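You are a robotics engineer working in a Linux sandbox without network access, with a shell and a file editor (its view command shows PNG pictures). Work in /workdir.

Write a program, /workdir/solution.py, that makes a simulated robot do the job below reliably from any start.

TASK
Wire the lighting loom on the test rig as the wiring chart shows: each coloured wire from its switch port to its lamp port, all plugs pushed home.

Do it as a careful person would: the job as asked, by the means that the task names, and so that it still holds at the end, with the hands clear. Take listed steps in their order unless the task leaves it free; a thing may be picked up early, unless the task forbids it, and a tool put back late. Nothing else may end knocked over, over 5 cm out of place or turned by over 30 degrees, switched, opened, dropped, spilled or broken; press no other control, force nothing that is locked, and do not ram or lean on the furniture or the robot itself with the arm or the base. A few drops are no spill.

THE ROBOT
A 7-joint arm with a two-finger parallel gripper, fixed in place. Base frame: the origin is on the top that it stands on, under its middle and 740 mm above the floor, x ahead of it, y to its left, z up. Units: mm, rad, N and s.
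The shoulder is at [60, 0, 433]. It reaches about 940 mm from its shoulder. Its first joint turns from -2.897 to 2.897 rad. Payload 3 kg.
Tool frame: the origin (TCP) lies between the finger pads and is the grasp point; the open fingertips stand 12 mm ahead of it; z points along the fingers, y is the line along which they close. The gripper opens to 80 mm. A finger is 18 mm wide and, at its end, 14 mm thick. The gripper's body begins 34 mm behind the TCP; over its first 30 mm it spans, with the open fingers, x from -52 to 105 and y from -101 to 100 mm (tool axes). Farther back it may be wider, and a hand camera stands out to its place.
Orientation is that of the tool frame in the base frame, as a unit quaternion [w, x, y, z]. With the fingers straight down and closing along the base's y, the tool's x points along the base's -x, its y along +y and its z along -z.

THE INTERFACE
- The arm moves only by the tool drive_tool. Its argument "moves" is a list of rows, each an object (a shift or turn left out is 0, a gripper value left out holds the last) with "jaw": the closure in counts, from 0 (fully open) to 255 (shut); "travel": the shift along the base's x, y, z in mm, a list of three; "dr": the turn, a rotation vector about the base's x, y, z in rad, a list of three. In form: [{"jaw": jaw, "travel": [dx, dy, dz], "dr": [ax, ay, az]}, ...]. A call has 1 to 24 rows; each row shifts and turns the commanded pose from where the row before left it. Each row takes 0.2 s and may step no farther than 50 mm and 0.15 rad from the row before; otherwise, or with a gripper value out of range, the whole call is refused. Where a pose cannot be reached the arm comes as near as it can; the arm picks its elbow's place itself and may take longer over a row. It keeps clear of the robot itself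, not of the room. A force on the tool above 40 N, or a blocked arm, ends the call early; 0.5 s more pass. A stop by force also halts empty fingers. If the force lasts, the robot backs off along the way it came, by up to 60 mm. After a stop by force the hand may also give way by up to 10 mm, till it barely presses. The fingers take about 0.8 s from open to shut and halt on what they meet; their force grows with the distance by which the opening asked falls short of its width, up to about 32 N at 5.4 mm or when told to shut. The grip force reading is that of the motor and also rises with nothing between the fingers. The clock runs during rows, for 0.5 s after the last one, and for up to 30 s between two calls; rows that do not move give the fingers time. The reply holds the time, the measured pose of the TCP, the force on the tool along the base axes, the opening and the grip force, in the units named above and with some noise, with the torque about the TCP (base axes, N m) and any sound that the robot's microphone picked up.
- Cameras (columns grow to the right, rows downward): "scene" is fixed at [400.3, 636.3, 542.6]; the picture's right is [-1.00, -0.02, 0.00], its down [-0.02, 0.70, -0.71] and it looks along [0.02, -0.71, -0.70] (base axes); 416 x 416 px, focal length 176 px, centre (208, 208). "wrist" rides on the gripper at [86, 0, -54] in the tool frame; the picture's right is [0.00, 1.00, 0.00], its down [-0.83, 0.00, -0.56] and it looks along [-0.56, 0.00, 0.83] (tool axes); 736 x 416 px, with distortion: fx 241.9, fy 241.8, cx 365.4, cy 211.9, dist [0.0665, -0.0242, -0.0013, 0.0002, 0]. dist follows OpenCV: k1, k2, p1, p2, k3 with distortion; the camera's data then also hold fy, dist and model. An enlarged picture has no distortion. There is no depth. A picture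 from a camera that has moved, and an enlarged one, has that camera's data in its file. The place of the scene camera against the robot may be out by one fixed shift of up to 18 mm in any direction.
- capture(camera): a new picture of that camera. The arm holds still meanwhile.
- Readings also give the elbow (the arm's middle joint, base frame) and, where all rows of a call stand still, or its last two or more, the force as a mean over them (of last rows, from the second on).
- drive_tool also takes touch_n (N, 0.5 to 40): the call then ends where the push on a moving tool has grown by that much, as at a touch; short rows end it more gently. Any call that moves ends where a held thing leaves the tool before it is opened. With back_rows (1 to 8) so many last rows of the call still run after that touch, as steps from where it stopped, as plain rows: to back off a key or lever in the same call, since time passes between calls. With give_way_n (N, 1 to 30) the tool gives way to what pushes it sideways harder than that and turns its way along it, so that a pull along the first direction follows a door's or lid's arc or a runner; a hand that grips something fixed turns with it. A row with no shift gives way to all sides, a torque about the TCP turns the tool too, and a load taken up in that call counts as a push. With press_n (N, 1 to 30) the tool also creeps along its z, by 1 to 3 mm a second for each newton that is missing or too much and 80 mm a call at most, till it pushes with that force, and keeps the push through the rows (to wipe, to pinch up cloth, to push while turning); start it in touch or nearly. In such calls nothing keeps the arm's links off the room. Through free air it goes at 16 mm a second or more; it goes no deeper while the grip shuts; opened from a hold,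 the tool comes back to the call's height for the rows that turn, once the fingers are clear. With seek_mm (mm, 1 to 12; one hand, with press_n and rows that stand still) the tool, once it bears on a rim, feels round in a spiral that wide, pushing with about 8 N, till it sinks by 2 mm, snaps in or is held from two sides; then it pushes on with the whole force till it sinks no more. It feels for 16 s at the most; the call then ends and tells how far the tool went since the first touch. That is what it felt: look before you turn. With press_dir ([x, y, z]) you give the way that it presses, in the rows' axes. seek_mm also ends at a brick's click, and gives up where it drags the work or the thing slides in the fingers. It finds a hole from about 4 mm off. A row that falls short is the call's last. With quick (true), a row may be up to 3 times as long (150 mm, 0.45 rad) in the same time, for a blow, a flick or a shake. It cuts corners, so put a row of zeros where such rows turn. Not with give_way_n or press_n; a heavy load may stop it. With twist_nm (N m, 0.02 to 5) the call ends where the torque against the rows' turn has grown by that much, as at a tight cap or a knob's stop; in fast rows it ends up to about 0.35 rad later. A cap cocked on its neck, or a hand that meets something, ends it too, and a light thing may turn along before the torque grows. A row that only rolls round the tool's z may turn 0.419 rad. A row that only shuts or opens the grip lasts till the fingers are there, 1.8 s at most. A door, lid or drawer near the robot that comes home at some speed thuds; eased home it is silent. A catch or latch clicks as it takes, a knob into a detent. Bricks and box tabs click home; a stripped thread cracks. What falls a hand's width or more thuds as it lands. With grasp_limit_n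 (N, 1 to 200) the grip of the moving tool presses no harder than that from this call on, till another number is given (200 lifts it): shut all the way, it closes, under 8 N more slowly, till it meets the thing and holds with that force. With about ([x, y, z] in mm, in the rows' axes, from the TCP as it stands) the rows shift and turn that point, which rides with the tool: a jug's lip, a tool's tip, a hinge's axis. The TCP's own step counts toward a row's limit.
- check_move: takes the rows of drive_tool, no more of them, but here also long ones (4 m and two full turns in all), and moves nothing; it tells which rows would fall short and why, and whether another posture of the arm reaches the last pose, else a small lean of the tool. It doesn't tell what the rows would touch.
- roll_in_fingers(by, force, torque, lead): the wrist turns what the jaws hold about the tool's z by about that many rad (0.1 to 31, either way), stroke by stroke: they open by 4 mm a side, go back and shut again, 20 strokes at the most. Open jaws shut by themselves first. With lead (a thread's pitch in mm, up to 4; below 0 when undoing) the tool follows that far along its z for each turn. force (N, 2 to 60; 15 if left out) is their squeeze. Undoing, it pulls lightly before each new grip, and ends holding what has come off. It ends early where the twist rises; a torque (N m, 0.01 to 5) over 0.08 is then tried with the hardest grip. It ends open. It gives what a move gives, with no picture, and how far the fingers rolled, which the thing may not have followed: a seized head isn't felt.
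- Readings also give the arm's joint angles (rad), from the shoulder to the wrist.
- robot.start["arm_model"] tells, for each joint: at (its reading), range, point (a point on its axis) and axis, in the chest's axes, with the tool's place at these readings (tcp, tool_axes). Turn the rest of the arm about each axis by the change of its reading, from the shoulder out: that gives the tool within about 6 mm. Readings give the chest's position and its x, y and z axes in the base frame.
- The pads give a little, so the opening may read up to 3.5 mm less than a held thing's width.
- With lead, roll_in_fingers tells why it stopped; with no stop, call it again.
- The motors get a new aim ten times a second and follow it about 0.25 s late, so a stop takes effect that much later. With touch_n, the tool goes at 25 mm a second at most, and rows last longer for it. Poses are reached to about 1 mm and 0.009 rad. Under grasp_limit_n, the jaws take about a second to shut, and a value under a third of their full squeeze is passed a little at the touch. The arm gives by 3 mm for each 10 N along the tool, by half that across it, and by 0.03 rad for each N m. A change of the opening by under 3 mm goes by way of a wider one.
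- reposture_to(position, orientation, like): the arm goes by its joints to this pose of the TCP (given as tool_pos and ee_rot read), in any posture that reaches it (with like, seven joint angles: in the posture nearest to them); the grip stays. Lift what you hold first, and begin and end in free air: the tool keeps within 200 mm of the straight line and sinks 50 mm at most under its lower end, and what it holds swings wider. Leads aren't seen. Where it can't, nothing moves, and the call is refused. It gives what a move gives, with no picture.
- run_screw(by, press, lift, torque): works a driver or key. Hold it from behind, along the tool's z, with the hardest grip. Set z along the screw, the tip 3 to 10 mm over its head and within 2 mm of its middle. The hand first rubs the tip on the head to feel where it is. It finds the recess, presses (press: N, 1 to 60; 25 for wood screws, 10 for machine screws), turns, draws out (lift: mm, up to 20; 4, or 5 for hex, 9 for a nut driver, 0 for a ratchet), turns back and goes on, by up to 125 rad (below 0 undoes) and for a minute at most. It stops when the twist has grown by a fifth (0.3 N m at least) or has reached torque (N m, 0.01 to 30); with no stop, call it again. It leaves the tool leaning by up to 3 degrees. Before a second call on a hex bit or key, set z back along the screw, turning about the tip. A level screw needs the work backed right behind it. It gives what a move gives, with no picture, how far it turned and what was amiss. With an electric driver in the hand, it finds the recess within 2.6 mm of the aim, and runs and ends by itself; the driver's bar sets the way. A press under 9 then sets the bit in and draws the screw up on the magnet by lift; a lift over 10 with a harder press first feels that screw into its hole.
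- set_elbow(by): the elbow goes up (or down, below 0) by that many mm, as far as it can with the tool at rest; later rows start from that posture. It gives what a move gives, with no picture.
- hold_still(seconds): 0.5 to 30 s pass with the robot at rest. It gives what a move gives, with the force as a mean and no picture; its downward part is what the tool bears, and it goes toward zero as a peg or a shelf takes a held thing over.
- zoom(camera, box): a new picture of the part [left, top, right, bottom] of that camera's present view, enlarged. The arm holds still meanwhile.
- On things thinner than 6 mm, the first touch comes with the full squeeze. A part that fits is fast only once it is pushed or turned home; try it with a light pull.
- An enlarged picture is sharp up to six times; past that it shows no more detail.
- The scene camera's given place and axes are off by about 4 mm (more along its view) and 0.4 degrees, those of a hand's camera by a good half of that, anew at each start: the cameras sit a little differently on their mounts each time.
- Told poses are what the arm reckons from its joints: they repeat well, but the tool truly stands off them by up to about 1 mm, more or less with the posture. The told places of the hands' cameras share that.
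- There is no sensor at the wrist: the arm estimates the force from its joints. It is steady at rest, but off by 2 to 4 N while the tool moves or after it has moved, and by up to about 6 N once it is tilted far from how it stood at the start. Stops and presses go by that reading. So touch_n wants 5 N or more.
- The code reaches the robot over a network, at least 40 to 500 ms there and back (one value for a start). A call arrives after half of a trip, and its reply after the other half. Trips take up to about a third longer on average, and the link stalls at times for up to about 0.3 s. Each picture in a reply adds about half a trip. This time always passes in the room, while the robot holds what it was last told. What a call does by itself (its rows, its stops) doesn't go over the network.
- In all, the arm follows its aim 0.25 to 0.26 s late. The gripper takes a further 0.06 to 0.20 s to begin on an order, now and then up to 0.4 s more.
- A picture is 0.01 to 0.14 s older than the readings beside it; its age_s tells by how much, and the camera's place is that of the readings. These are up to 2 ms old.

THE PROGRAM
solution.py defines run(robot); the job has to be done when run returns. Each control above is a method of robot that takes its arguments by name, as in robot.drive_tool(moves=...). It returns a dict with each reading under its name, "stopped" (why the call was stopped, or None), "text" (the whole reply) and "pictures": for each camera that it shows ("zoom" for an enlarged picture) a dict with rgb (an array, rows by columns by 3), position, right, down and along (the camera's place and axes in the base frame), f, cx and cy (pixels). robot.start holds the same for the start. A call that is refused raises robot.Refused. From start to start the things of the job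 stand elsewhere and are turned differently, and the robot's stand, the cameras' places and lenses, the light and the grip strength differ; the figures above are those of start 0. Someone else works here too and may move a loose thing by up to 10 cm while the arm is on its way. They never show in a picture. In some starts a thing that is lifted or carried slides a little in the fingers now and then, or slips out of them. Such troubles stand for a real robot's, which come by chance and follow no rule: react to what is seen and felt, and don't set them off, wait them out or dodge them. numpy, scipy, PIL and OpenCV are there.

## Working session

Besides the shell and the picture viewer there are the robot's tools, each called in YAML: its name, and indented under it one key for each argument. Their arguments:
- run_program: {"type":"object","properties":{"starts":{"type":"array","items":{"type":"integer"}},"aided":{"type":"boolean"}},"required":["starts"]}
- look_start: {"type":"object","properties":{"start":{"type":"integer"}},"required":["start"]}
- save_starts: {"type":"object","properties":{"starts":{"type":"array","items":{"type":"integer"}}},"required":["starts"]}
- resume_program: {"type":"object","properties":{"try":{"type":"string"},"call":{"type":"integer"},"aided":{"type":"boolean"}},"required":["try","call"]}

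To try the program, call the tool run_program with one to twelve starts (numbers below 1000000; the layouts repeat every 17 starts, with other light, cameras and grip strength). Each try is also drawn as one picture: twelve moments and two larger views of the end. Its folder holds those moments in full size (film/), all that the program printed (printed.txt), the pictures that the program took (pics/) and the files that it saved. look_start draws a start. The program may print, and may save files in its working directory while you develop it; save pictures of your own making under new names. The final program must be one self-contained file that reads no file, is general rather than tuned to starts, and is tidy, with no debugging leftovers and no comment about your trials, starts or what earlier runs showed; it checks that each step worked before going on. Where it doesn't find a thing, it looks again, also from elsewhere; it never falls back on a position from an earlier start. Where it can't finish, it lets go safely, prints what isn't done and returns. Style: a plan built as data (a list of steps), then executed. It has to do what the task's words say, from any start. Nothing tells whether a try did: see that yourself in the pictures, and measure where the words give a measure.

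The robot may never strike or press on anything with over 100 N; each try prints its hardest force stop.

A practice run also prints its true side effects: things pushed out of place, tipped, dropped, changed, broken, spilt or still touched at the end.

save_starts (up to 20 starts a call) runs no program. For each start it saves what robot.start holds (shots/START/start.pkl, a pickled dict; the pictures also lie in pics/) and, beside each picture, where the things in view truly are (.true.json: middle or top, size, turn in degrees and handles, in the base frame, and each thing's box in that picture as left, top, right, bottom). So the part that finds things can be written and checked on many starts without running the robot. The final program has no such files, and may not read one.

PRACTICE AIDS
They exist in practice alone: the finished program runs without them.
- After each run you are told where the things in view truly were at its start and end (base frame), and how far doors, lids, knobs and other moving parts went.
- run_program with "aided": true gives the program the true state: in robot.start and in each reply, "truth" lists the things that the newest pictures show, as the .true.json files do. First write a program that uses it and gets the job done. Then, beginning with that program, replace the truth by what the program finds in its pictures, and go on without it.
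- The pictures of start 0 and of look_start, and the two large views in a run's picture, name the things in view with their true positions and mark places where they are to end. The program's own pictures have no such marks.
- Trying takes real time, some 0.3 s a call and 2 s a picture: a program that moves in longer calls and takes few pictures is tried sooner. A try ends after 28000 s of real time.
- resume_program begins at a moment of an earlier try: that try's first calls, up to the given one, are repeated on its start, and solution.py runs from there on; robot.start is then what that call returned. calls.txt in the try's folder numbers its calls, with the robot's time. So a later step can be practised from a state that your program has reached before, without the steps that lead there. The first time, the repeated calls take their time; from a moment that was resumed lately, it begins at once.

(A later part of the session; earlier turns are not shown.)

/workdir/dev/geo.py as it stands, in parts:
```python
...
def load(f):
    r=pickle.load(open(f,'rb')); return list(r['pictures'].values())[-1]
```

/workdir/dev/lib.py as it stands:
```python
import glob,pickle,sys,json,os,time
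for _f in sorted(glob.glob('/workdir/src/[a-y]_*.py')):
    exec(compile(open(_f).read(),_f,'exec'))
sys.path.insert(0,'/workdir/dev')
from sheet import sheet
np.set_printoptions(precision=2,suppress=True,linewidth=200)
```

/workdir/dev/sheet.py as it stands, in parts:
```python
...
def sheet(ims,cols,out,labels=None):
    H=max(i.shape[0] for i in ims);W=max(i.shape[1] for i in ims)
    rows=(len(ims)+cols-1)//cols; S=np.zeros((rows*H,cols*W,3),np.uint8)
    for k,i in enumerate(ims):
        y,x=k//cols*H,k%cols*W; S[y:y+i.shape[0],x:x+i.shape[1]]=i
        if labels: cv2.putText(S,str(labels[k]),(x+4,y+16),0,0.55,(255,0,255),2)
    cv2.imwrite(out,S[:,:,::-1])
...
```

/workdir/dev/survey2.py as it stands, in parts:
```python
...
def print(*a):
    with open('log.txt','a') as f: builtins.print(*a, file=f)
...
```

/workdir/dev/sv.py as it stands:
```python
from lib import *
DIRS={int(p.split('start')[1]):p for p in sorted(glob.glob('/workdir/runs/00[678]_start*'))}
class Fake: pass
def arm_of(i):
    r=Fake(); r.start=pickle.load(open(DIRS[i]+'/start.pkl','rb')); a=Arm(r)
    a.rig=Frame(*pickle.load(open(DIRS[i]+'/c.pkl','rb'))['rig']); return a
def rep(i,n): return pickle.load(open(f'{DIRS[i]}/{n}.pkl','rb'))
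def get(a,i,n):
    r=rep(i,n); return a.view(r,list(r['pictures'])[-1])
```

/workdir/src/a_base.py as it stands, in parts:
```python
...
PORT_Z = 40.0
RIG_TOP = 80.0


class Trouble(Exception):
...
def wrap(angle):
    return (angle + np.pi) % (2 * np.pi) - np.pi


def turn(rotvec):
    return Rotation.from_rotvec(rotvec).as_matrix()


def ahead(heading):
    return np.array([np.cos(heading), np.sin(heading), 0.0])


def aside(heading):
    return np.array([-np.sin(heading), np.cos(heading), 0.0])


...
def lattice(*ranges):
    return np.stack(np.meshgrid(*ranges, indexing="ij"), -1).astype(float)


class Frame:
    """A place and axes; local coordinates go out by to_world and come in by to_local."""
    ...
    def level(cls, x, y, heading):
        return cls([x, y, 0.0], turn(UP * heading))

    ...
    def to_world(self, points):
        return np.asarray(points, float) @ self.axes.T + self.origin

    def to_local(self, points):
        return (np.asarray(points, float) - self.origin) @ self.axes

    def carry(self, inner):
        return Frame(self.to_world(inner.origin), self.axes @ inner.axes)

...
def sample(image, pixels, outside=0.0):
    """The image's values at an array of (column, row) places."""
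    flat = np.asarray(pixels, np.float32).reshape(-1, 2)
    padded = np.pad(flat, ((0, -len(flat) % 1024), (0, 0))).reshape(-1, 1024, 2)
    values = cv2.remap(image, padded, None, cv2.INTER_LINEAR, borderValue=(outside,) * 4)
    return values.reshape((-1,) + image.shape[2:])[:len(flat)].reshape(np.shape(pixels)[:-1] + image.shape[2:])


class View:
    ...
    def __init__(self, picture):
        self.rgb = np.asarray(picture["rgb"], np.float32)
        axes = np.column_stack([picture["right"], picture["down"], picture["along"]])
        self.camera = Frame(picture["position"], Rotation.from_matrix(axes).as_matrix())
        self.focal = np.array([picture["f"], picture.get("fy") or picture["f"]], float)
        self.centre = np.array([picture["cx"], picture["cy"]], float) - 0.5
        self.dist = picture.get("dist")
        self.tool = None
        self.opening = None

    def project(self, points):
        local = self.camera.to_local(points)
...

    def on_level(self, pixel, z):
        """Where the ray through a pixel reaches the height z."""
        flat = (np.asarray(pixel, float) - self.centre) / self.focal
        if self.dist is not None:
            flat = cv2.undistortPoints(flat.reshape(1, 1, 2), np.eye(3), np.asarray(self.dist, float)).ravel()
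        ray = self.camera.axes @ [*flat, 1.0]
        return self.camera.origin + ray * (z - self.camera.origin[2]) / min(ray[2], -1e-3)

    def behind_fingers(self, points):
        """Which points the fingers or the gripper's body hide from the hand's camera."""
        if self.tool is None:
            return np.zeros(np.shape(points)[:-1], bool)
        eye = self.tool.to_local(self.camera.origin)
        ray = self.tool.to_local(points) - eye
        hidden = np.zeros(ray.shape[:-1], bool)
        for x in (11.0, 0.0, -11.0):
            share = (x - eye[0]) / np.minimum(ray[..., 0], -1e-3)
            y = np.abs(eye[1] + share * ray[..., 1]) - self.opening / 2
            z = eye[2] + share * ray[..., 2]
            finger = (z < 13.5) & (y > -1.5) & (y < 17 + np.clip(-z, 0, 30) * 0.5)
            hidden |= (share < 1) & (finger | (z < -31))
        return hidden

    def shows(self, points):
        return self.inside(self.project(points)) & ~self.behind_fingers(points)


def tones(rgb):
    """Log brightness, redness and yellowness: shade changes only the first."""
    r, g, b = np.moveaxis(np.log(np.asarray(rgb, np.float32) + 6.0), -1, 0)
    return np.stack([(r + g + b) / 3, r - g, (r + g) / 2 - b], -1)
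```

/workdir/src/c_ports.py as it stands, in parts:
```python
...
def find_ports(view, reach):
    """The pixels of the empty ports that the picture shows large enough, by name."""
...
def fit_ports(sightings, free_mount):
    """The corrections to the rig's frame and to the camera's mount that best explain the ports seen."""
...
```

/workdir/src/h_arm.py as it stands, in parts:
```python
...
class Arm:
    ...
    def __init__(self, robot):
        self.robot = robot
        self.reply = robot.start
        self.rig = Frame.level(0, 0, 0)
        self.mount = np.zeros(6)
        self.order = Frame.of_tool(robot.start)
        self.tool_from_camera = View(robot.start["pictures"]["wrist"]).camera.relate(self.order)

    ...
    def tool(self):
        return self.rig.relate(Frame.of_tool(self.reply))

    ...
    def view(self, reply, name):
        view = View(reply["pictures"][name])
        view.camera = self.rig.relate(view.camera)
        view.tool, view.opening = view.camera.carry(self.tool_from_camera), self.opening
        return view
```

run_program:
  starts: [0,1,4,5,11,12]
  aided: true

```text
start 0: the program ran to its end; ended at 55 s after 52 calls; force stops 0; side effects: none; picture: runs/009_start0/film.png
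truly, at the start (base frame, mm): blue wire middle [653.0, 375.0, 2.0]; blue bullet plug middle [781.0, 334.0, 6.0], turned -117.0 degrees; blue bullet plug middle [762.0, 296.0, 6.0], turned -117.0 degrees; black wire middle [591.0, 307.0, 2.0]; black bullet plug middle [701.0, 230.0, 6.0], turned -134.0 degrees; black bullet plug middle [672.0, 200.0, 6.0], turned -134.0 degrees; white wire middle [517.0, 280.0, 2.0]; white bullet plug middle [599.0, 173.0, 6.0], turned -152.0 degrees; white bullet plug middle [562.0, 153.0, 6.0], turned -152.0 degrees; yellow wire middle [445.0, 197.0, 2.0]; yellow bullet plug middle [551.0, 114.0, 6.0], turned -137.0 degrees; yellow bullet plug middle [520.0, 86.0, 6.0], turned -137.0 degrees; green wire middle [344.0, 152.0, 2.0]; green bullet plug middle [465.0, 91.0, 6.0], turned -125.0 degrees; green bullet plug middle [440.0, 57.0, 6.0], turned -125.0 degrees; red wire middle [319.0, 69.0, 3.0]
truly, at the end (base frame, mm): blue wire middle [653.0, 375.0, 2.0]; blue bullet plug middle [781.0, 334.0, 6.0], turned -117.0 degrees; blue bullet plug middle [762.0, 296.0, 6.0], turned -117.0 degrees; black wire middle [591.0, 307.0, 2.0]; black bullet plug middle [701.0, 230.0, 6.0], turned -134.0 degrees; black bullet plug middle [672.0, 200.0, 6.0], turned -134.0 degrees; white wire middle [517.0, 280.0, 2.0]; white bullet plug middle [599.0, 173.0, 6.0], turned -152.0 degrees; yellow wire middle [445.0, 197.0, 2.0]; yellow bullet plug middle [551.0, 114.0, 6.0], turned -137.0 degrees; green wire middle [344.0, 152.0, 2.0]; green bullet plug middle [465.0, 91.0, 6.0], turned -125.0 degrees; green bullet plug middle [440.0, 57.0, 6.0], turned -125.0 degrees; red wire middle [319.0, 69.0, 3.0]; red bullet plug middle [435.0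, -3.0, 6.0], turned -131.0 degrees; red bullet plug middle [405.0, -34.0, 6.0], turned -134.0 degrees

start 1: the program ran to its end; ended at 50 s after 52 calls; force stops 0; side effects: none; picture: runs/009_start1/film.png
truly, at the start (base frame, mm): blue wire middle [519.0, 564.0, 4.0]; blue bullet plug middle [651.0, 536.0, 6.0], turned -109.0 degrees; blue bullet plug middle [636.0, 498.0, 6.0], turned -112.0 degrees; black wire middle [480.0, 532.0, 3.0]; black bullet plug middle [586.0, 454.0, 6.0], turned -132.0 degrees; black bullet plug middle [561.0, 423.0, 6.0], turned -135.0 degrees; white wire middle [539.0, 496.0, 2.0]; white bullet plug middle [641.0, 410.0, 6.0], turned -136.0 degrees; white bullet plug middle [611.0, 380.0, 6.0], turned -138.0 degrees; yellow wire middle [367.0, 383.0, 3.0]; yellow bullet plug middle [489.0, 329.0, 6.0], turned -119.0 degrees; yellow bullet plug middle [468.0, 294.0, 6.0], turned -126.0 degrees; green wire middle [327.0, 333.0, 3.0]; green bullet plug middle [429.0, 250.0, 6.0], turned -131.0 degrees; green bullet plug middle [404.0, 221.0, 6.0], turned -139.0 degrees; red wire middle [262.0, 215.0, 2.0]
truly, at the end (base frame, mm): blue wire middle [519.0, 564.0, 4.0]; blue bullet plug middle [651.0, 536.0, 6.0], turned -109.0 degrees; blue bullet plug middle [636.0, 498.0, 6.0], turned -112.0 degrees; black wire middle [480.0, 532.0, 3.0]; black bullet plug middle [586.0, 454.0, 6.0], turned -132.0 degrees; black bullet plug middle [561.0, 423.0, 6.0], turned -135.0 degrees; white wire middle [539.0, 496.0, 2.0]; white bullet plug middle [641.0, 410.0, 6.0], turned -136.0 degrees; white bullet plug middle [611.0, 380.0, 6.0], turned -138.0 degrees; yellow wire middle [367.0, 383.0, 3.0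]; yellow bullet plug middle [468.0, 294.0, 6.0], turned -126.0 degrees; green wire middle [327.0, 333.0, 3.0]; green bullet plug middle [429.0, 250.0, 6.0], turned -131.0 degrees; green bullet plug middle [404.0, 221.0, 6.0], turned -139.0 degrees; red wire middle [262.0, 215.0, 2.0]; red bullet plug middle [389.0, 172.0, 6.0], turned -118.0 degrees

start 4: the program ran to its end; ended at 55 s after 52 calls; force stops 0; side effects: none; picture: runs/009_start4/film.png
truly, at the start (base frame, mm): blue wire middle [416.0, 486.0, 0.0]; blue bullet plug middle [541.0, 429.0, 6.0], turned -130.0 degrees; blue bullet plug middle [507.0, 396.0, 6.0], turned -110.0 degrees; black wire middle [645.0, 475.0, 2.0]; black bullet plug middle [685.0, 346.0, 6.0], turned -171.0 degrees; black bullet plug middle [644.0, 340.0, 6.0], turned -172.0 degrees; white wire middle [505.0, 384.0, 2.0]; white bullet plug middle [609.0, 297.0, 6.0], turned -141.0 degrees; white bullet plug middle [576.0, 271.0, 6.0], turned -139.0 degrees; yellow wire middle [398.0, 258.0, 2.0]; yellow bullet plug middle [523.0, 208.0, 6.0], turned -121.0 degrees; yellow bullet plug middle [502.0, 172.0, 6.0], turned -121.0 degrees; green wire middle [314.0, 302.0, 3.0]; green bullet plug middle [411.0, 209.0, 6.0], turned -143.0 degrees; green bullet plug middle [377.0, 183.0, 6.0], turned -142.0 degrees; red wire middle [319.0, 212.0, 2.0]
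truly, at the end (base frame, mm): blue wire middle [416.0, 486.0, 0.0]; blue bullet plug middle [541.0, 429.0, 6.0], turned -130.0 degrees; blue bullet plug middle [507.0, 396.0, 6.0], turned -110.0 degrees; black wire middle [645.0, 475.0, 2.0]; black bullet plug middle [685.0, 346.0, 6.0], turned -171.0 degrees; black bullet plug middle [644.0, 340.0, 6.0], turned -172.0 degrees; white wire middle [505.0, 384.0, 2.0]; white bullet plug middle [609.0, 297.0, 6.0], turned -141.0 degrees; white bullet plug middle [576.0, 271.0, 6.0], turned -139.0 degrees; yellow wire middle [398.0, 258.0, 2.0]; yellow bullet plug middle [523.0, 208.0, 6.0], turned -121.0 degrees; green wire middle [314.0, 302.0, 3.0]; green bullet plug middle [411.0, 209.0, 6.0], turned -143.0 degrees; green bullet plug middle [377.0, 183.0, 6.0], turned -142.0 degrees; red wire middle [319.0, 212.0, 2.0]; red bullet plug middle [398.0, 100.0, 6.0], turned -170.0 degrees

start 5: the program ran to its end; ended at 44 s after 52 calls; force stops 0; side effects: none; picture: runs/009_start5/film.png
truly, at the start (base frame, mm): blue wire middle [814.0, 27.0, 2.0]; black wire middle [749.0, 86.0, 3.0]; black bullet plug middle [746.0, -55.0, 6.0], turned 173.0 degrees; black bullet plug middle [720.0, -36.0, 6.0], turned 180.0 degrees; white wire middle [682.0, 8.0, 2.0]; white bullet plug middle [674.0, -123.0, 6.0], turned 173.0 degrees; white bullet plug middle [631.0, -119.0, 6.0], turned 166.0 degrees; yellow wire middle [547.0, 66.0, 2.0]; yellow bullet plug middle [580.0, -67.0, 6.0], turned -167.0 degrees; yellow bullet plug middle [538.0, -65.0, 6.0], turned -177.0 degrees; green wire middle [454.0, 0.0, 3.0]; green bullet plug middle [481.0, -129.0, 6.0], turned -170.0 degrees;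 green bullet plug middle [439.0, -136.0, 6.0], turned -170.0 degrees; red wire middle [476.0, 112.0, 2.0]; red bullet plug middle [490.0, -13.0, 6.0], turned 177.0 degrees; red bullet plug middle [461.0, -27.0, 6.0], turned -179.0 degrees
truly, at the end (base frame, mm): blue wire middle [814.0, 27.0, 2.0]; blue bullet plug middle [858.0, -101.0, 6.0], turned -170.0 degrees; blue bullet plug middle [816.0, -108.0, 6.0], turned -170.0 degrees; black wire middle [749.0, 86.0, 3.0]; black bullet plug middle [746.0, -55.0, 6.0], turned 173.0 degrees; black bullet plug middle [720.0, -36.0, 6.0], turned 180.0 degrees; white wire middle [682.0, 8.0, 2.0]; white bullet plug middle [674.0, -123.0, 6.0], turned 173.0 degrees; yellow wire middle [547.0, 66.0, 2.0]; yellow bullet plug middle [538.0, -65.0, 6.0], turned -177.0 degrees; green wire middle [454.0, 0.0, 3.0]; green bullet plug middle [481.0, -129.0, 6.0], turned -170.0 degrees; green bullet plug middle [439.0, -136.0, 6.0], turned -170.0 degrees; red wire middle [476.0, 112.0, 2.0]; red bullet plug middle [490.0, -13.0, 6.0], turned 177.0 degrees; red bullet plug middle [461.0, -27.0, 6.0], turned -179.0 degrees

start 11: the program ran to its end; ended at 46 s after 52 calls; force stops 0; side effects: none; picture: runs/009_start11/film.png
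truly, at the start (base frame, mm): blue wire middle [557.0, -531.0, 2.0]; blue bullet plug middle [471.0, -634.0, 6.0], turned 131.0 degrees; blue bullet plug middle [444.0, -603.0, 6.0], turned 131.0 degrees; black wire middle [482.0, -509.0, 2.0]; black bullet plug middle [379.0, -597.0, 6.0], turned 122.0 degrees; black bullet plug middle [357.0, -561.0, 6.0], turned 122.0 degrees; white wire middle [379.0, -380.0, 3.0]; white bullet plug middle [347.0, -511.0, 6.0], turned 161.0 degrees; white bullet plug middle [309.0, -495.0, 6.0], turned 156.0 degrees; yellow wire middle [320.0, -373.0, 2.0]; yellow bullet plug middle [251.0, -489.0, 6.0], turned 150.0 degrees; yellow bullet plug middle [220.0, -463.0, 6.0], turned 140.0 degrees; green wire middle [246.0, -244.0, 3.0]; green bullet plug middle [224.0, -380.0, 6.0], turned 163.0 degrees; red wire middle [217.0, -203.0, 3.0]; red bullet plug middle [124.0, -299.0, 6.0], turned 138.0 degrees
truly, at the end (base frame, mm): blue wire middle [557.0, -531.0, 2.0]; blue bullet plug middle [471.0, -634.0, 6.0], turned 131.0 degrees; blue bullet plug middle [444.0, -603.0, 6.0], turned 131.0 degrees; black wire middle [482.0, -509.0, 2.0]; black bullet plug middle [379.0, -597.0, 6.0], turned 122.0 degrees; black bullet plug middle [357.0, -561.0, 6.0], turned 122.0 degrees; white wire middle [379.0, -380.0, 3.0]; white bullet plug middle [347.0, -511.0, 6.0], turned 161.0 degrees; white bullet plug middle [309.0, -495.0, 6.0], turned 156.0 degrees; yellow wire middle [320.0, -373.0, 2.0]; yellow bullet plug middle [251.0, -489.0, 6.0], turned 150.0 degrees; yellow bullet plug middle [220.0, -463.0, 6.0], turned 140.0 degrees; green wire middle [246.0, -244.0, 3.0]; green bullet plug middle [224.0, -380.0, 6.0], turned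 163.0 degrees; green bullet plug middle [190.0, -361.0, 6.0], turned 162.0 degrees; red wire middle [217.0, -203.0, 3.0]

start 12: the program ran to its end; ended at 47 s after 52 calls; force stops 0; side effects: none; picture: runs/009_start12/film.png
truly, at the start (base frame, mm): blue wire middle [761.0, -54.0, 3.0]; blue bullet plug middle [845.0, -158.0, 6.0], turned -151.0 degrees; blue bullet plug middle [809.0, -182.0, 6.0], turned -151.0 degrees; black wire middle [718.0, 36.0, 2.0]; black bullet plug middle [733.0, -96.0, 6.0], turned 174.0 degrees; black bullet plug middle [690.0, -97.0, 6.0], turned 178.0 degrees; white wire middle [582.0, -34.0, 3.0]; white bullet plug middle [653.0, -150.0, 6.0], turned -156.0 degrees; white bullet plug middle [617.0, -162.0, 6.0], turned -161.0 degrees; yellow wire middle [537.0, -1.0, 3.0]; yellow bullet plug middle [544.0, -132.0, 6.0], turned -179.0 degrees; yellow bullet plug middle [519.0, -135.0, 6.0], turned 178.0 degrees; green wire middle [476.0, 10.0, 2.0]; green bullet plug middle [473.0, -125.0, 6.0], turned 170.0 degrees; green bullet plug middle [432.0, -117.0, 6.0], turned 170.0 degrees; red wire middle [395.0, -48.0, 2.0]
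truly, at the end (base frame, mm): blue wire middle [761.0, -54.0, 3.0]; blue bullet plug middle [845.0, -158.0, 6.0], turned -151.0 degrees; blue bullet plug middle [809.0, -182.0, 6.0], turned -151.0 degrees; black wire middle [718.0, 36.0, 2.0]; black bullet plug middle [733.0, -96.0, 6.0], turned 174.0 degrees; black bullet plug middle [690.0, -97.0, 6.0], turned 178.0 degrees; white wire middle [582.0, -34.0, 3.0]; white bullet plug middle [653.0, -150.0, 6.0], turned -156.0 degrees; yellow wire middle [537.0, -1.0, 3.0]; yellow bullet plug middle [519.0, -135.0, 6.0], turned 178.0 degrees; green wire middle [476.0, 10.0, 2.0]; green bullet plug middle [473.0, -125.0, 6.0], turned 170.0 degrees; green bullet plug middle [432.0, -117.0, 6.0], turned 170.0 degrees; red wire middle [395.0, -48.0, 2.0]; red bullet plug middle [403.0, -182.0, 6.0], turned 175.0 degrees; red bullet plug middle [362.0, -178.0, 6.0], turned 175.0 degrees
```

```bash
cd /workdir && cat runs/009_start5/log.txt; for s in 1 4; do tail -n 8 runs/009_start$s/log.txt; done
cat > dev/t6.py <<'EOF'
from sv import *
import sv
ims=[]
for i in [0,1,4,5,11,12]:
    DIRS[i]=f'/workdir/runs/009_start{i}'
    a=arm_of(i)
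    S={n:(lambda v:(v,find_ports(v,8)))(get(a,i,n)) for n in [f'k{j}' for j in range(9)]+[f'kz{j}' for j in range(9)]}
    print(i,[len(s[1]) for s in S.values()])
    for lab,names in [('all',list(S)),('wide',[f'k{j}' for j in range(9)]),('zoom',[f'kz{j}' for j in range(9)]),('w0-6',[f'k{j}' for j in range(7)])]:
        f,m,e=fit_ports([S[n] for n in names if S[n][1]],True)
        v=get(a,i,'k0'); cam=v.camera.carry(m); v.camera=cam
        print('  ',lab,f.origin[:2],m.origin,Rotation.from_matrix(m.axes).as_rotvec()*57.3,round(e,2),v.project(v.tool.to_world([[9,-40,12],[9,40,12]])).ravel())
        if lab=='all': M=m
    for n in ['f80','f11']:
        v=get(a,i,n); v.camera=v.camera.carry(M); im=(v.rgb*1.5).clip(0,255).astype(np.uint8).copy(); o=rep(i,n)['last']['opening']/2
        for p in v.project(v.tool.to_world([[9,-o,12],[9,o,12],[9,-o-14,12],[9,o+14,12]])): cv2.drawMarker(im,tuple(int(round(c)) for c in p),(255,0,255),0,9,1)
        ims.append(im[110:260])
sheet(ims,2,'/workdir/pics/s.png')
EOF
cd dev; python3 t6.py
```

```text
start [-265.71612381  -87.96152804  297.8       ]
[-200, -70, 430] 0 0.0 0 True None [ 0.4  0.3 -0.7] [0.    0.003 0.002] [-0.051, -0.354, 0.176, 2.445, 0.072, 1.045, 1.646] [-158. -529.  758.]
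[-200, -70, 300] 0 0.15 0 True None [-0.2  0.  -0.1] [ 0.003 -0.    -0.001] [-0.101, -0.126, 0.279, 2.587, -0.175, 0.705, 1.88] [-161. -456.  756.]
0.960264967206993 [35.63581942 23.47146857  0.        ]
[-130, 0, 130] 0 0.35 0 True None [-0.2 -0.2  0.2] [0.003 0.002 0.001] [0.232, 0.541, -0.271, 2.241, -0.52, 0.433, 2.075] [-201. -296.  663.]
[-0.64088573 -7.09890052  0.        ] 0.17918052385813685
[-130.    0.  130.] 0 0.35 0 True None [-0.7 -0.6 -0.4] [ 0.002  0.002 -0.003] [0.274, 0.529, -0.309, 2.283, -0.518, 0.4, 2.059] [-213. -288.  666.]
[-110.  220.  120.] 0 0.35 0 True None [-0.2 -0.7  0.3] [ 0.002  0.002 -0.003] [0.182, 1.047, -0.284, 1.318, -0.141, 0.81, 1.705] [-210. -202.  523.]
[-90.  60. 120.] -0.6 0.35 0 True None [ 0.1 -0.5  0.3] [ 0.002  0.001 -0.002] [0.576, 0.855, -0.672, 1.922, 0.319, 0.738, 1.95] [-286. -250.  591.]
[-40.   0. 120.] 0 -0.05 0 True None [-0.5 -0.6  0.3] [0.    0.001 0.001] [0.051, 0.574, -0.267, 2.218, 0.49, 0.419, 0.939] [-166. -275.  655.]
[-90. -60. 120.] 0.6 0.35 0 True None [-0.8 -0.2  0.6] [-0.003 -0.001 -0.001] [0.522, 0.571, -0.525, 2.585, 0.236, -0.129, 0.826] [-255. -293.  660.]
[-110. -230.  130.] 0 0.25 0 True None [-0.3 -1.1  0.5] [-0.003  0.    -0.   ] [0.764, 0.347, -0.595, 2.979, 0.599, -0.093, 1.168] [-261. -358.  707.]
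[-70.   0. 100.] 0 0.55 0 True None [-0.3 -0.2 -0.5] [ 0.001 -0.001  0.   ] [0.899, 0.993, -0.84, 2.238, 0.478, 0.323, 1.389] [-369. -283.  559.]
[-100.    0.  130.] 0 0.3 0.4 True None [-0.6 -0.2  0.2] [-0.005 -0.     0.002] [0.414, 0.639, -0.349, 2.449, 0.55, -0.297, 1.236] [-251. -273.  641.]
[-100.    0.  130.] 0 0.3 -0.4 True None [-0.2 -0.6  0.4] [ 0.    -0.002  0.005] [0.71, 0.838, -0.771, 2.007, 0.312, 0.922, 1.274] [-311. -269.  601.]
[-220, -20, 360] 0 0.4 0 True None [-0.3 -0.   0.1] [-0.002  0.003  0.001] [1.803, 0.38, -1.646, 2.304, -0.017, 0.927, 1.721] [-304. -460.  729.]
[-230, 0, 150] 0 -0.3 0 True None [-0.1  0.3 -0.3] [ 0.    -0.002  0.001] [0.632, 0.536, -0.541, 2.239, 1.038, 0.663, 0.815] [-273. -310.  669.]
RIGHT (-20, -345, 50) 0 0 every row is in reach
RIGHT (-50, -345, 50) 0 0 would fall short: row 12 (row 12: the arm would meet the robot's body; short by 22.0 mm and 0.017 rad; no clear posture reaches the last pose from here; it does with the tool turned by [0.0, 0.262, 0.0] rad about the base axes)
RIGHT (-50, -345, 50) 0.1 0 would fall short: row 12 (row 12: the arm would meet the robot's body; short by 22.0 mm and 0.017 rad; no clear posture reaches the last pose from here; it does with the tool turned by [0.0, 0.262, -0.017] rad about the base axes)
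RIGHT (-50, -345, 50) 0.2 0 would fall short: row 12 (row 12: the arm would meet the robot's body; short by 22.0 mm and 0.035 rad; no clear posture reaches the last pose from here; it does with the tool turned by [0.0, 0.262, -0.052] rad about the base axes)
RIGHT (-50, -345, 50) 0.2 -0.3 every row is in reach
pick (-80, -340, 14) 0 0 would fall short: row 12 (row 12: the arm would meet the robot's body; short by 16.0 mm and 0.017 rad; no clear posture reaches the last pose from here; it does with the tool turned by [0.0, 0.262, 0.0] rad about the base axes)
pick (-80, -340, 14) 0.2 0 would fall short: row 12 (row 12: the arm would meet the robot's body; short by 15.0 mm and 0.017 rad; no clear posture reaches the last pose from here; it does with the tool turned by [0.0, 0.262, -0.052] rad about the base axes)
pick (-150, -340, 14) 0.2 0 would fall short: row 11 (row 11: the arm would meet the robot's body; short by 16.0 mm and 0.017 rad; no clear posture reaches the last pose from here; it does with the tool turned by [0.0, 0.262, -0.052] rad about the base axes)
RIGHT (-20, -345, 50) 0 0 every row is in reach
RIGHT (-50, -345, 50) 0 0 every row is in reach
RIGHT (-50, -345, 50) 0.1 0 every row is in reach
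RIGHT (-50, -345, 50) 0.2 0 every row is in reach
RIGHT (-50, -345, 50) 0.2 -0.3 every row is in reach
pick (-80, -340, 14) 0 0 every row is in reach
pick (-80, -340, 14) 0.2 0 every row is in reach
pick (-150, -340, 14) 0.2 0 would fall short: row 10, 11 (row 10: the arm would meet the robot's body; short by 6.0 mm and 0.0 rad; no clear posture reaches the last pose from here; it does with the tool turned by [-0.367, 0.367, -0.105] rad about the base axes)
RIGHT (-20, -345, 50) 0 0 every row is in reach
RIGHT (-50, -345, 50) 0 0 every row is in reach
RIGHT (-50, -345, 50) 0.1 0 every row is in reach
RIGHT (-50, -345, 50) 0.2 0 every row is in reach
RIGHT (-50, -345, 50) 0.2 -0.3 every row is in reach
pick (-80, -340, 14) 0 0 every row is in reach
pick (-80, -340, 14) 0.2 0 every row is in reach
pick (-150, -340, 14) 0.2 0 would fall short: row 10, 11 (row 10: the arm would meet the robot's body; short by 10.0 mm and 0.017 rad; no clear posture reaches the last pose from here; it does with the tool turned by [-0.367, 0.367, -0.105] rad about the base axes)
0 [11, 9, 5, 7, 5, 8, 11, 7, 7, 7, 5, 7, 6, 7, 6, 6, 7, 7]
   all [-0.94  0.04] [ 0.9   0.45 -1.02] [ 0.18 -0.16  0.03] 0.07 [262.42 274.24 460.88 274.06]
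   wide [-1.02  0.02] [ 0.87  0.38 -1.07] [ 0.18 -0.16  0.03] 0.07 [262.55 274.35 460.9  274.16]
   zoom [-0.86 -0.  ] [ 0.68  0.41 -0.96] [ 0.17 -0.12  0.02] 0.06 [262.68 274.3  461.26 274.12]
   w0-6 [-1.01  0.17] [ 0.99  0.38 -1.07] [ 0.18 -0.15  0.03] 0.06 [262.21 274.34 460.55 274.15]
1 [11, 9, 5, 7, 5, 8, 11, 7, 7, 7, 5, 7, 6, 7, 6, 6, 7, 7]
   all [ 0.68 -1.98] [-0.45  1.37 -1.33] [ 0.12 -0.31 -0.11] 0.14 [267.13 271.3  464.51 271.84]
   wide [ 0.67 -2.03] [-0.55  1.31 -1.34] [ 0.1  -0.3  -0.11] 0.12 [267.33 271.35 464.69 271.87]
   zoom [ 0.67 -1.83] [-0.13  1.29 -1.29] [ 0.11 -0.36 -0.12] 0.14 [266.49 271.44 463.95 272.05]
   w0-6 [ 0.66 -1.37] [ 0.13  1.39 -1.33] [ 0.12 -0.3  -0.12] 0.1 [265.62 271.26 462.98 271.79]
4 [11, 9, 5, 7, 5, 8, 11, 7, 7, 7, 5, 7, 6, 7, 6, 6, 7, 6]
   all [-3.1  0.4] [ 0.34 -1.65 -1.89] [ 0.09 -0.03  0.21] 0.07 [265.65 277.79 462.22 277.21]
   wide [-3.15  0.36] [ 0.28 -1.71 -1.92] [ 0.08 -0.03  0.21] 0.08 [265.82 277.85 462.31 277.28]
   zoom [-3.06  0.44] [ 0.3  -1.62 -1.79] [ 0.09 -0.02  0.2 ] 0.07 [265.55 277.77 462.31 277.2 ]
   w0-6 [-3.17  0.59] [ 0.5  -1.46 -1.91] [ 0.14 -0.03  0.2 ] 0.07 [265.22 277.54 461.78 276.97]
5 [11, 9, 5, 7, 5, 8, 11, 7, 7, 7, 5, 7, 5, 7, 6, 5, 7, 6]
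   all [-0.27  0.47] [-0.12 -0.36 -0.54] [-0.03  0.11  0.08] 0.08 [267.58 276.82 466.09 276.48]
   wide [-0.28  0.41] [-0.16 -0.35 -0.55] [-0.03  0.11  0.08] 0.08 [267.72 276.79 466.2  276.45]
   zoom [-0.26  0.55] [-0.01 -0.37 -0.5 ] [-0.03  0.11  0.07] 0.08 [267.29 276.84 465.89 276.54]
   w0-6 [-0.31  0.45] [-0.11 -0.2  -0.54] [0.01 0.1  0.08] 0.1 [267.59 276.61 466.13 276.27]
11 [11, 8, 5, 7, 5, 8, 11, 7, 6, 7, 5, 7, 6, 7, 6, 6, 7, 7]
   all [-0.45 -1.18] [-1.55 -0.31 -0.66] [-0.01  0.03  0.15] 0.08 [271.32 275.08 470.59 274.66]
   wide [-0.43 -1.21] [-1.59 -0.38 -0.63] [-0.04  0.03  0.15] 0.07 [271.39 275.16 470.68 274.73]
   zoom [-0.46 -1.1 ] [-1.41 -0.22 -0.68] [0.02 0.01 0.13] 0.1 [271.03 274.94 470.29 274.59]
   w0-6 [-0.44 -0.9 ] [-1.28 -0.37 -0.64] [-0.04  0.04  0.15] 0.06 [270.59 275.13 469.87 274.71]
12 [11, 9, 5, 7, 5, 8, 11, 7, 7, 7, 5, 7, 6, 7, 6, 6, 7, 6]
   all [ 0.36 -1.84] [-1.01 -0.32  2.72] [-0.03 -0.12  0.35] 0.07 [263.64 278.92 469.65 277.87]
   wide [ 0.34 -1.83] [-0.99 -0.35  2.72] [-0.04 -0.12  0.34] 0.06 [263.59 278.94 469.58 277.92]
   zoom [ 0.37 -1.88] [-1.15 -0.32  2.71] [-0.03 -0.09  0.37] 0.07 [263.91 278.97 469.9  277.83]
   w0-6 [ 0.32 -2.21] [-1.41 -0.33  2.72] [-0.04 -0.12  0.34] 0.05 [264.69 278.9  470.68 277.88]
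```

View /workdir/pics/s.png

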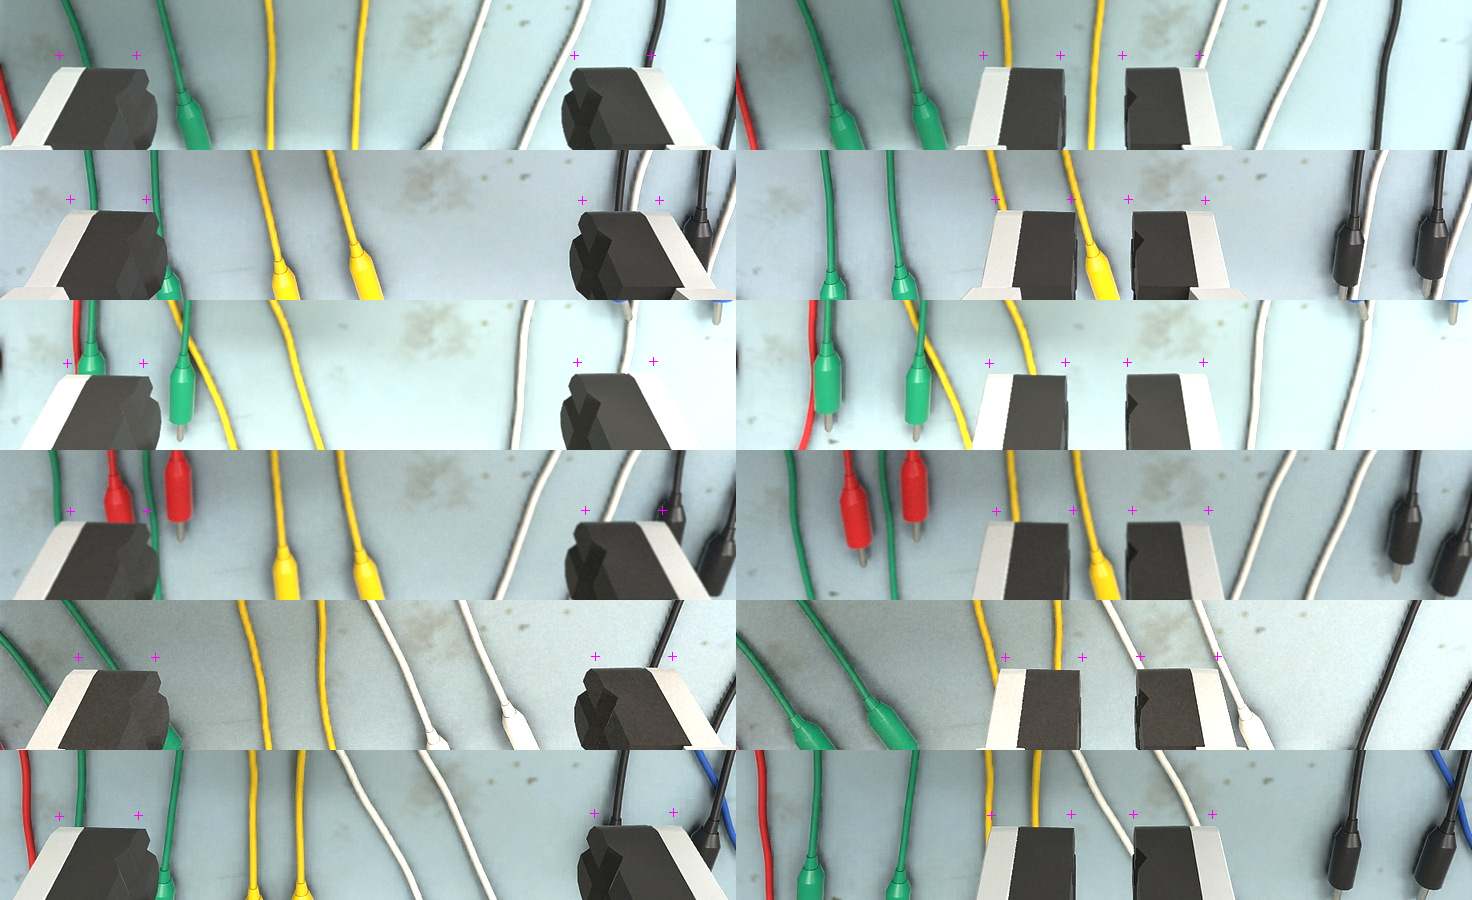

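```bash
cd /workdir && cat >> dev/sv.py <<'EOF'
def calibrated(i):
    fn=f'/workdir/dev/cal{i}.pk'
    a=arm_of(i)
    if not os.path.exists(fn):
        v=get(a,i,'p1'); a.rig=a.rig.carry(fit_ports([(v,find_ports(v,16))],False)[0])
        S=[(lambda v:(v,find_ports(v,8)))(get(a,i,n)) for n in ['p0','p1','p2']]
        f,m,e=fit_ports(S,True); a.rig=a.rig.carry(f); pickle.dump((a.rig.origin,a.rig.axes,m.origin,m.axes),open(fn,'wb'))
    d=pickle.load(open(fn,'rb')); a.rig=Frame(*d[:2]); a.mount=Frame(*d[2:]); return a
def plugs_true(a,r):
    out=[]
    for t in r['truth']:
        if 'plug' in t['name']:
            h=np.radians(t['yaw']+90); d=ahead(h)@a.rig.axes
            out.append((t['name'].split()[0],a.rig.to_local(t['centre']),np.arctan2(d[1],d[0])))
    return out
EOF
python3 - <<'EOF'
p='/workdir/src/h_arm.py'; s=open(p).read()
s=s.replace("self.mount = np.zeros(6)","self.mount = Frame.level(0, 0, 0)")
s=s.replace('''self.opening
        return view''','''self.opening
        view.camera = view.camera.carry(self.mount)
        return view''')
open(p,'w').write(s)
EOF
cat > dev/t7.py <<'EOF'
from sv import *
from collections import defaultdict
D=defaultdict(list); RAW=defaultdict(list)
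for i in range(17):
    a=calibrated(i); B=[]
    for n in ['t0','t1','t2']:
        v=get(a,i,n); g=lattice(np.arange(-290,-20,5),np.arange(-400,400,5),[0])[:,:,0]; ok=v.shows(g)
        bench=np.median(sample(v.rgb,v.project(g))[ok],0); B.append(bench)
        for c,p,h in plugs_true(a,rep(i,n)):
            pts=np.array([p+ahead(h)*u+aside(h)*w for u in range(-10,9,2) for w in (-2,0,2)])
            if v.shows(pts).all():
                near=ok&(np.linalg.norm(g-p,axis=-1)<60); lb=np.median(sample(v.rgb,v.project(g))[near],0)
                col=np.median(sample(v.rgb,v.project(pts)),0); D[c].append(tones(col)-tones(lb)); RAW[c].append(col)
    print(i,np.round(B).ravel(),tones(B[1]))
for c in D: print(c,np.median(RAW[c],0),*np.percentile(D[c],[2,50,98],axis=0))
EOF
cd dev; python3 t7.py
```

```text
0 [127. 141. 140. 130. 146. 147. 129. 147. 148.] [ 4.99 -0.11 -0.06]
1 [111. 118. 120. 121. 128. 131. 119. 130. 133.] [ 4.89 -0.06 -0.05]
2 [111. 120. 117. 122. 131. 130. 112. 125. 123.] [ 4.9  -0.07 -0.03]
3 [119. 136. 139. 110. 127. 131. 115. 134. 137.] [ 4.85 -0.14 -0.1 ]
4 [134. 147. 145. 134. 147. 145. 133. 148. 146.] [ 5.   -0.09 -0.03]
5 [124. 135. 135. 115. 124. 124. 110. 121. 121.] [ 4.84 -0.06 -0.03]
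6 [109. 121. 121. 105. 119. 120. 100. 116. 116.] [ 4.79 -0.12 -0.06]
7 [112. 127. 129. 125. 144. 147. 114. 133. 136.] [ 4.97 -0.13 -0.08]
8 [117. 128. 124. 104. 115. 114. 112. 126. 124.] [ 4.76 -0.1  -0.03]
9 [109. 121. 123. 111. 123. 126.  99. 112. 114.] [ 4.84 -0.1  -0.07]
10 [135. 144. 140. 120. 130. 129. 119. 132. 130.] [ 4.88 -0.08 -0.03]
11 [121. 127. 123. 114. 120. 119. 121. 130. 128.] [ 4.82 -0.05 -0.01]
12 [111. 120. 119.  99. 108. 108. 101. 114. 114.] [ 4.71 -0.08 -0.04]
13 [124. 134. 132. 119. 129. 129. 117. 131. 129.] [ 4.88 -0.08 -0.04]
14 [106. 121. 121. 114. 131. 133. 101. 118. 120.] [ 4.88 -0.13 -0.08]
15 [111. 121. 119. 115. 124. 123. 115. 128. 127.] [ 4.84 -0.07 -0.03]
16 [105. 109. 103. 102. 107. 103. 107. 114. 109.] [ 4.7  -0.04  0.01]
blue [ 34.81  60.96 110.7 ] [-0.99 -0.47 -0.79] [-0.65 -0.4  -0.73] [-0.43 -0.26 -0.59]
black [32.63 33.98 32.89] [-1.48  0.03  0.03] [-1.17  0.08  0.08] [-0.91  0.12  0.11]
white [164.85 161.16 150.03] [-0.06  0.08  0.1 ] [0.27 0.12 0.14] [0.41 0.13 0.16]
yellow [164.63 137.93  26.31] [-0.55  0.23  0.87] [-0.27  0.28  1.61] [-0.09  0.29  1.82]
green [27.64 98.48 69.64] [-0.82 -1.16 -0.28] [-0.58 -0.99 -0.19] [-0.32 -0.65 -0.08]
```

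```bash
cd /workdir && cat > src/d_colours.py <<'EOF'
# ---------------------------------------------------------------- the wires' colours

HUES = {"red": 0.45, "orange": 1.05, "yellow": 1.45, "green": -2.9, "blue": -2.1}
COLOURS = [*HUES, "black", "white"]


def ramp(value, low, high):
    return np.clip((value - low) / (high - low), 0, 1)


def hue_shares(shades):
    """For each hue, how surely each pixel has it."""
    hue = np.arctan2(shades[..., 2], shades[..., 1])
    nearest = np.argmin([np.abs(wrap(hue - h)) for h in HUES.values()], 0)
    strength = np.hypot(shades[..., 1], shades[..., 2])
    return {colour: (nearest == k) * ramp(strength, 0.22, 0.5 if colour in ("blue", "green") else 0.8)
            for k, colour in enumerate(HUES)}


def against_bench(view):
    """The picture's tones less those of the bare bench round each pixel."""
    shades = tones(cv2.GaussianBlur(view.rgb, (0, 0), 0.6))
    small = np.ascontiguousarray(shades[2::4, 2::4])
    floor = view.on_level(lattice(*map(np.arange, small.shape[:2]))[..., ::-1] * 4 + 2, 0)
    bench = (floor[..., 0] < -5) & (floor[..., 0] > -BENCH_DEPTH) & (np.abs(floor[..., 1]) < 500)
    bench &= ~view.behind_fingers(floor)
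    usual = np.median(small[bench] if bench.sum() > 50 else small.reshape(-1, 3), 0)
    bare = bench & (np.abs(small - usual) < [0.7, 0.06, 0.06]).all(-1)
    weight = cv2.GaussianBlur(bare.astype(np.float32), (0, 0), 5)[..., None]
    local = (cv2.GaussianBlur(small * bare[..., None], (0, 0), 5) + 0.002 * usual) / (weight + 0.002)
    return shades - cv2.resize(local, shades.shape[1::-1])


def colour_maps(view):
    """For each wire colour, a map of how surely each pixel shows it."""
    if view.maps is None:
        shades = against_bench(view)
        view.maps = hue_shares(shades - np.float32([0, 0.05, 0.05]))
        plain = 1 - ramp(np.hypot(shades[..., 1] - 0.1, shades[..., 2] - 0.1), 0.15, 0.3)
        view.maps["black"] = plain * ramp(-shades[..., 0], 0.55, 0.9)
        view.maps["white"] = plain * ramp(shades[..., 0] + 1.6 * (shades[..., 1] + shades[..., 2]), 0.12, 0.34)
        view.maps = {colour: share.astype(np.float32) for colour, share in view.maps.items()}
    return view.maps


EOF
python3 - <<'EOF'
p='/workdir/src/a_base.py'; s=open(p).read()
old=s[s.index("    def on_level(self"):s.index("    def behind_fingers")]
new='''    def rays(self, pixels):
        flat = (np.asarray(pixels, float) - self.centre) / self.focal
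        if self.dist is not None:
            straight = cv2.undistortPoints(flat.reshape(-1, 1, 2), np.eye(3), np.asarray(self.dist, float))
            flat = straight.reshape(flat.shape)
        return unit(np.concatenate([flat, np.ones_like(flat[..., :1])], -1)) @ self.camera.axes.T

    def on_level(self, pixels, z):
        """Where the rays through the pixels reach the height z."""
        rays = self.rays(pixels)
        return self.camera.origin + rays * (z - self.camera.origin[2]) / np.minimum(rays[..., 2:], -1e-3)

'''
s=s.replace(old,new).replace("        self.opening = None\n","        self.opening = None\n        self.maps = None\n")
s=s.replace('''def turn(rotvec):''','''def unit(vectors):
    return vectors / (np.linalg.norm(vectors, axis=-1, keepdims=True) + 1e-9)


def turn(rotvec):''').replace("RIG_TOP = 80.0\n","RIG_TOP = 80.0\nBENCH_DEPTH = 340.0\n")
open(p,'w').write(s)
EOF
cat >> dev/sv.py <<'EOF'
PAL=dict(red=(255,0,0),orange=(255,140,0),yellow=(255,255,0),green=(0,200,0),blue=(0,60,255),black=(0,0,0),white=(255,255,255))
def paint(v):
    m=colour_maps(v); im=np.full(v.rgb.shape,128.)
    for c in m: im+=m[c][...,None]*(np.array(PAL[c])-128.)
    return im.clip(0,255).astype(np.uint8)
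EOF
cat > dev/t8.py <<'EOF'
from sv import *
ims=[]
for i,n in [(7,'t1'),(5,'t0'),(16,'t2'),(11,'t1')]:
    a=calibrated(i); v=get(a,i,n); t=time.time(); ims+=[v.rgb.astype(np.uint8),paint(v)]; print(time.time()-t)
sheet(ims,2,'/workdir/pics/s.png')
EOF
cd dev; python3 t8.py
```

```text
0.07143402099609375
0.05959939956665039
0.060311079025268555
0.06103825569152832
```

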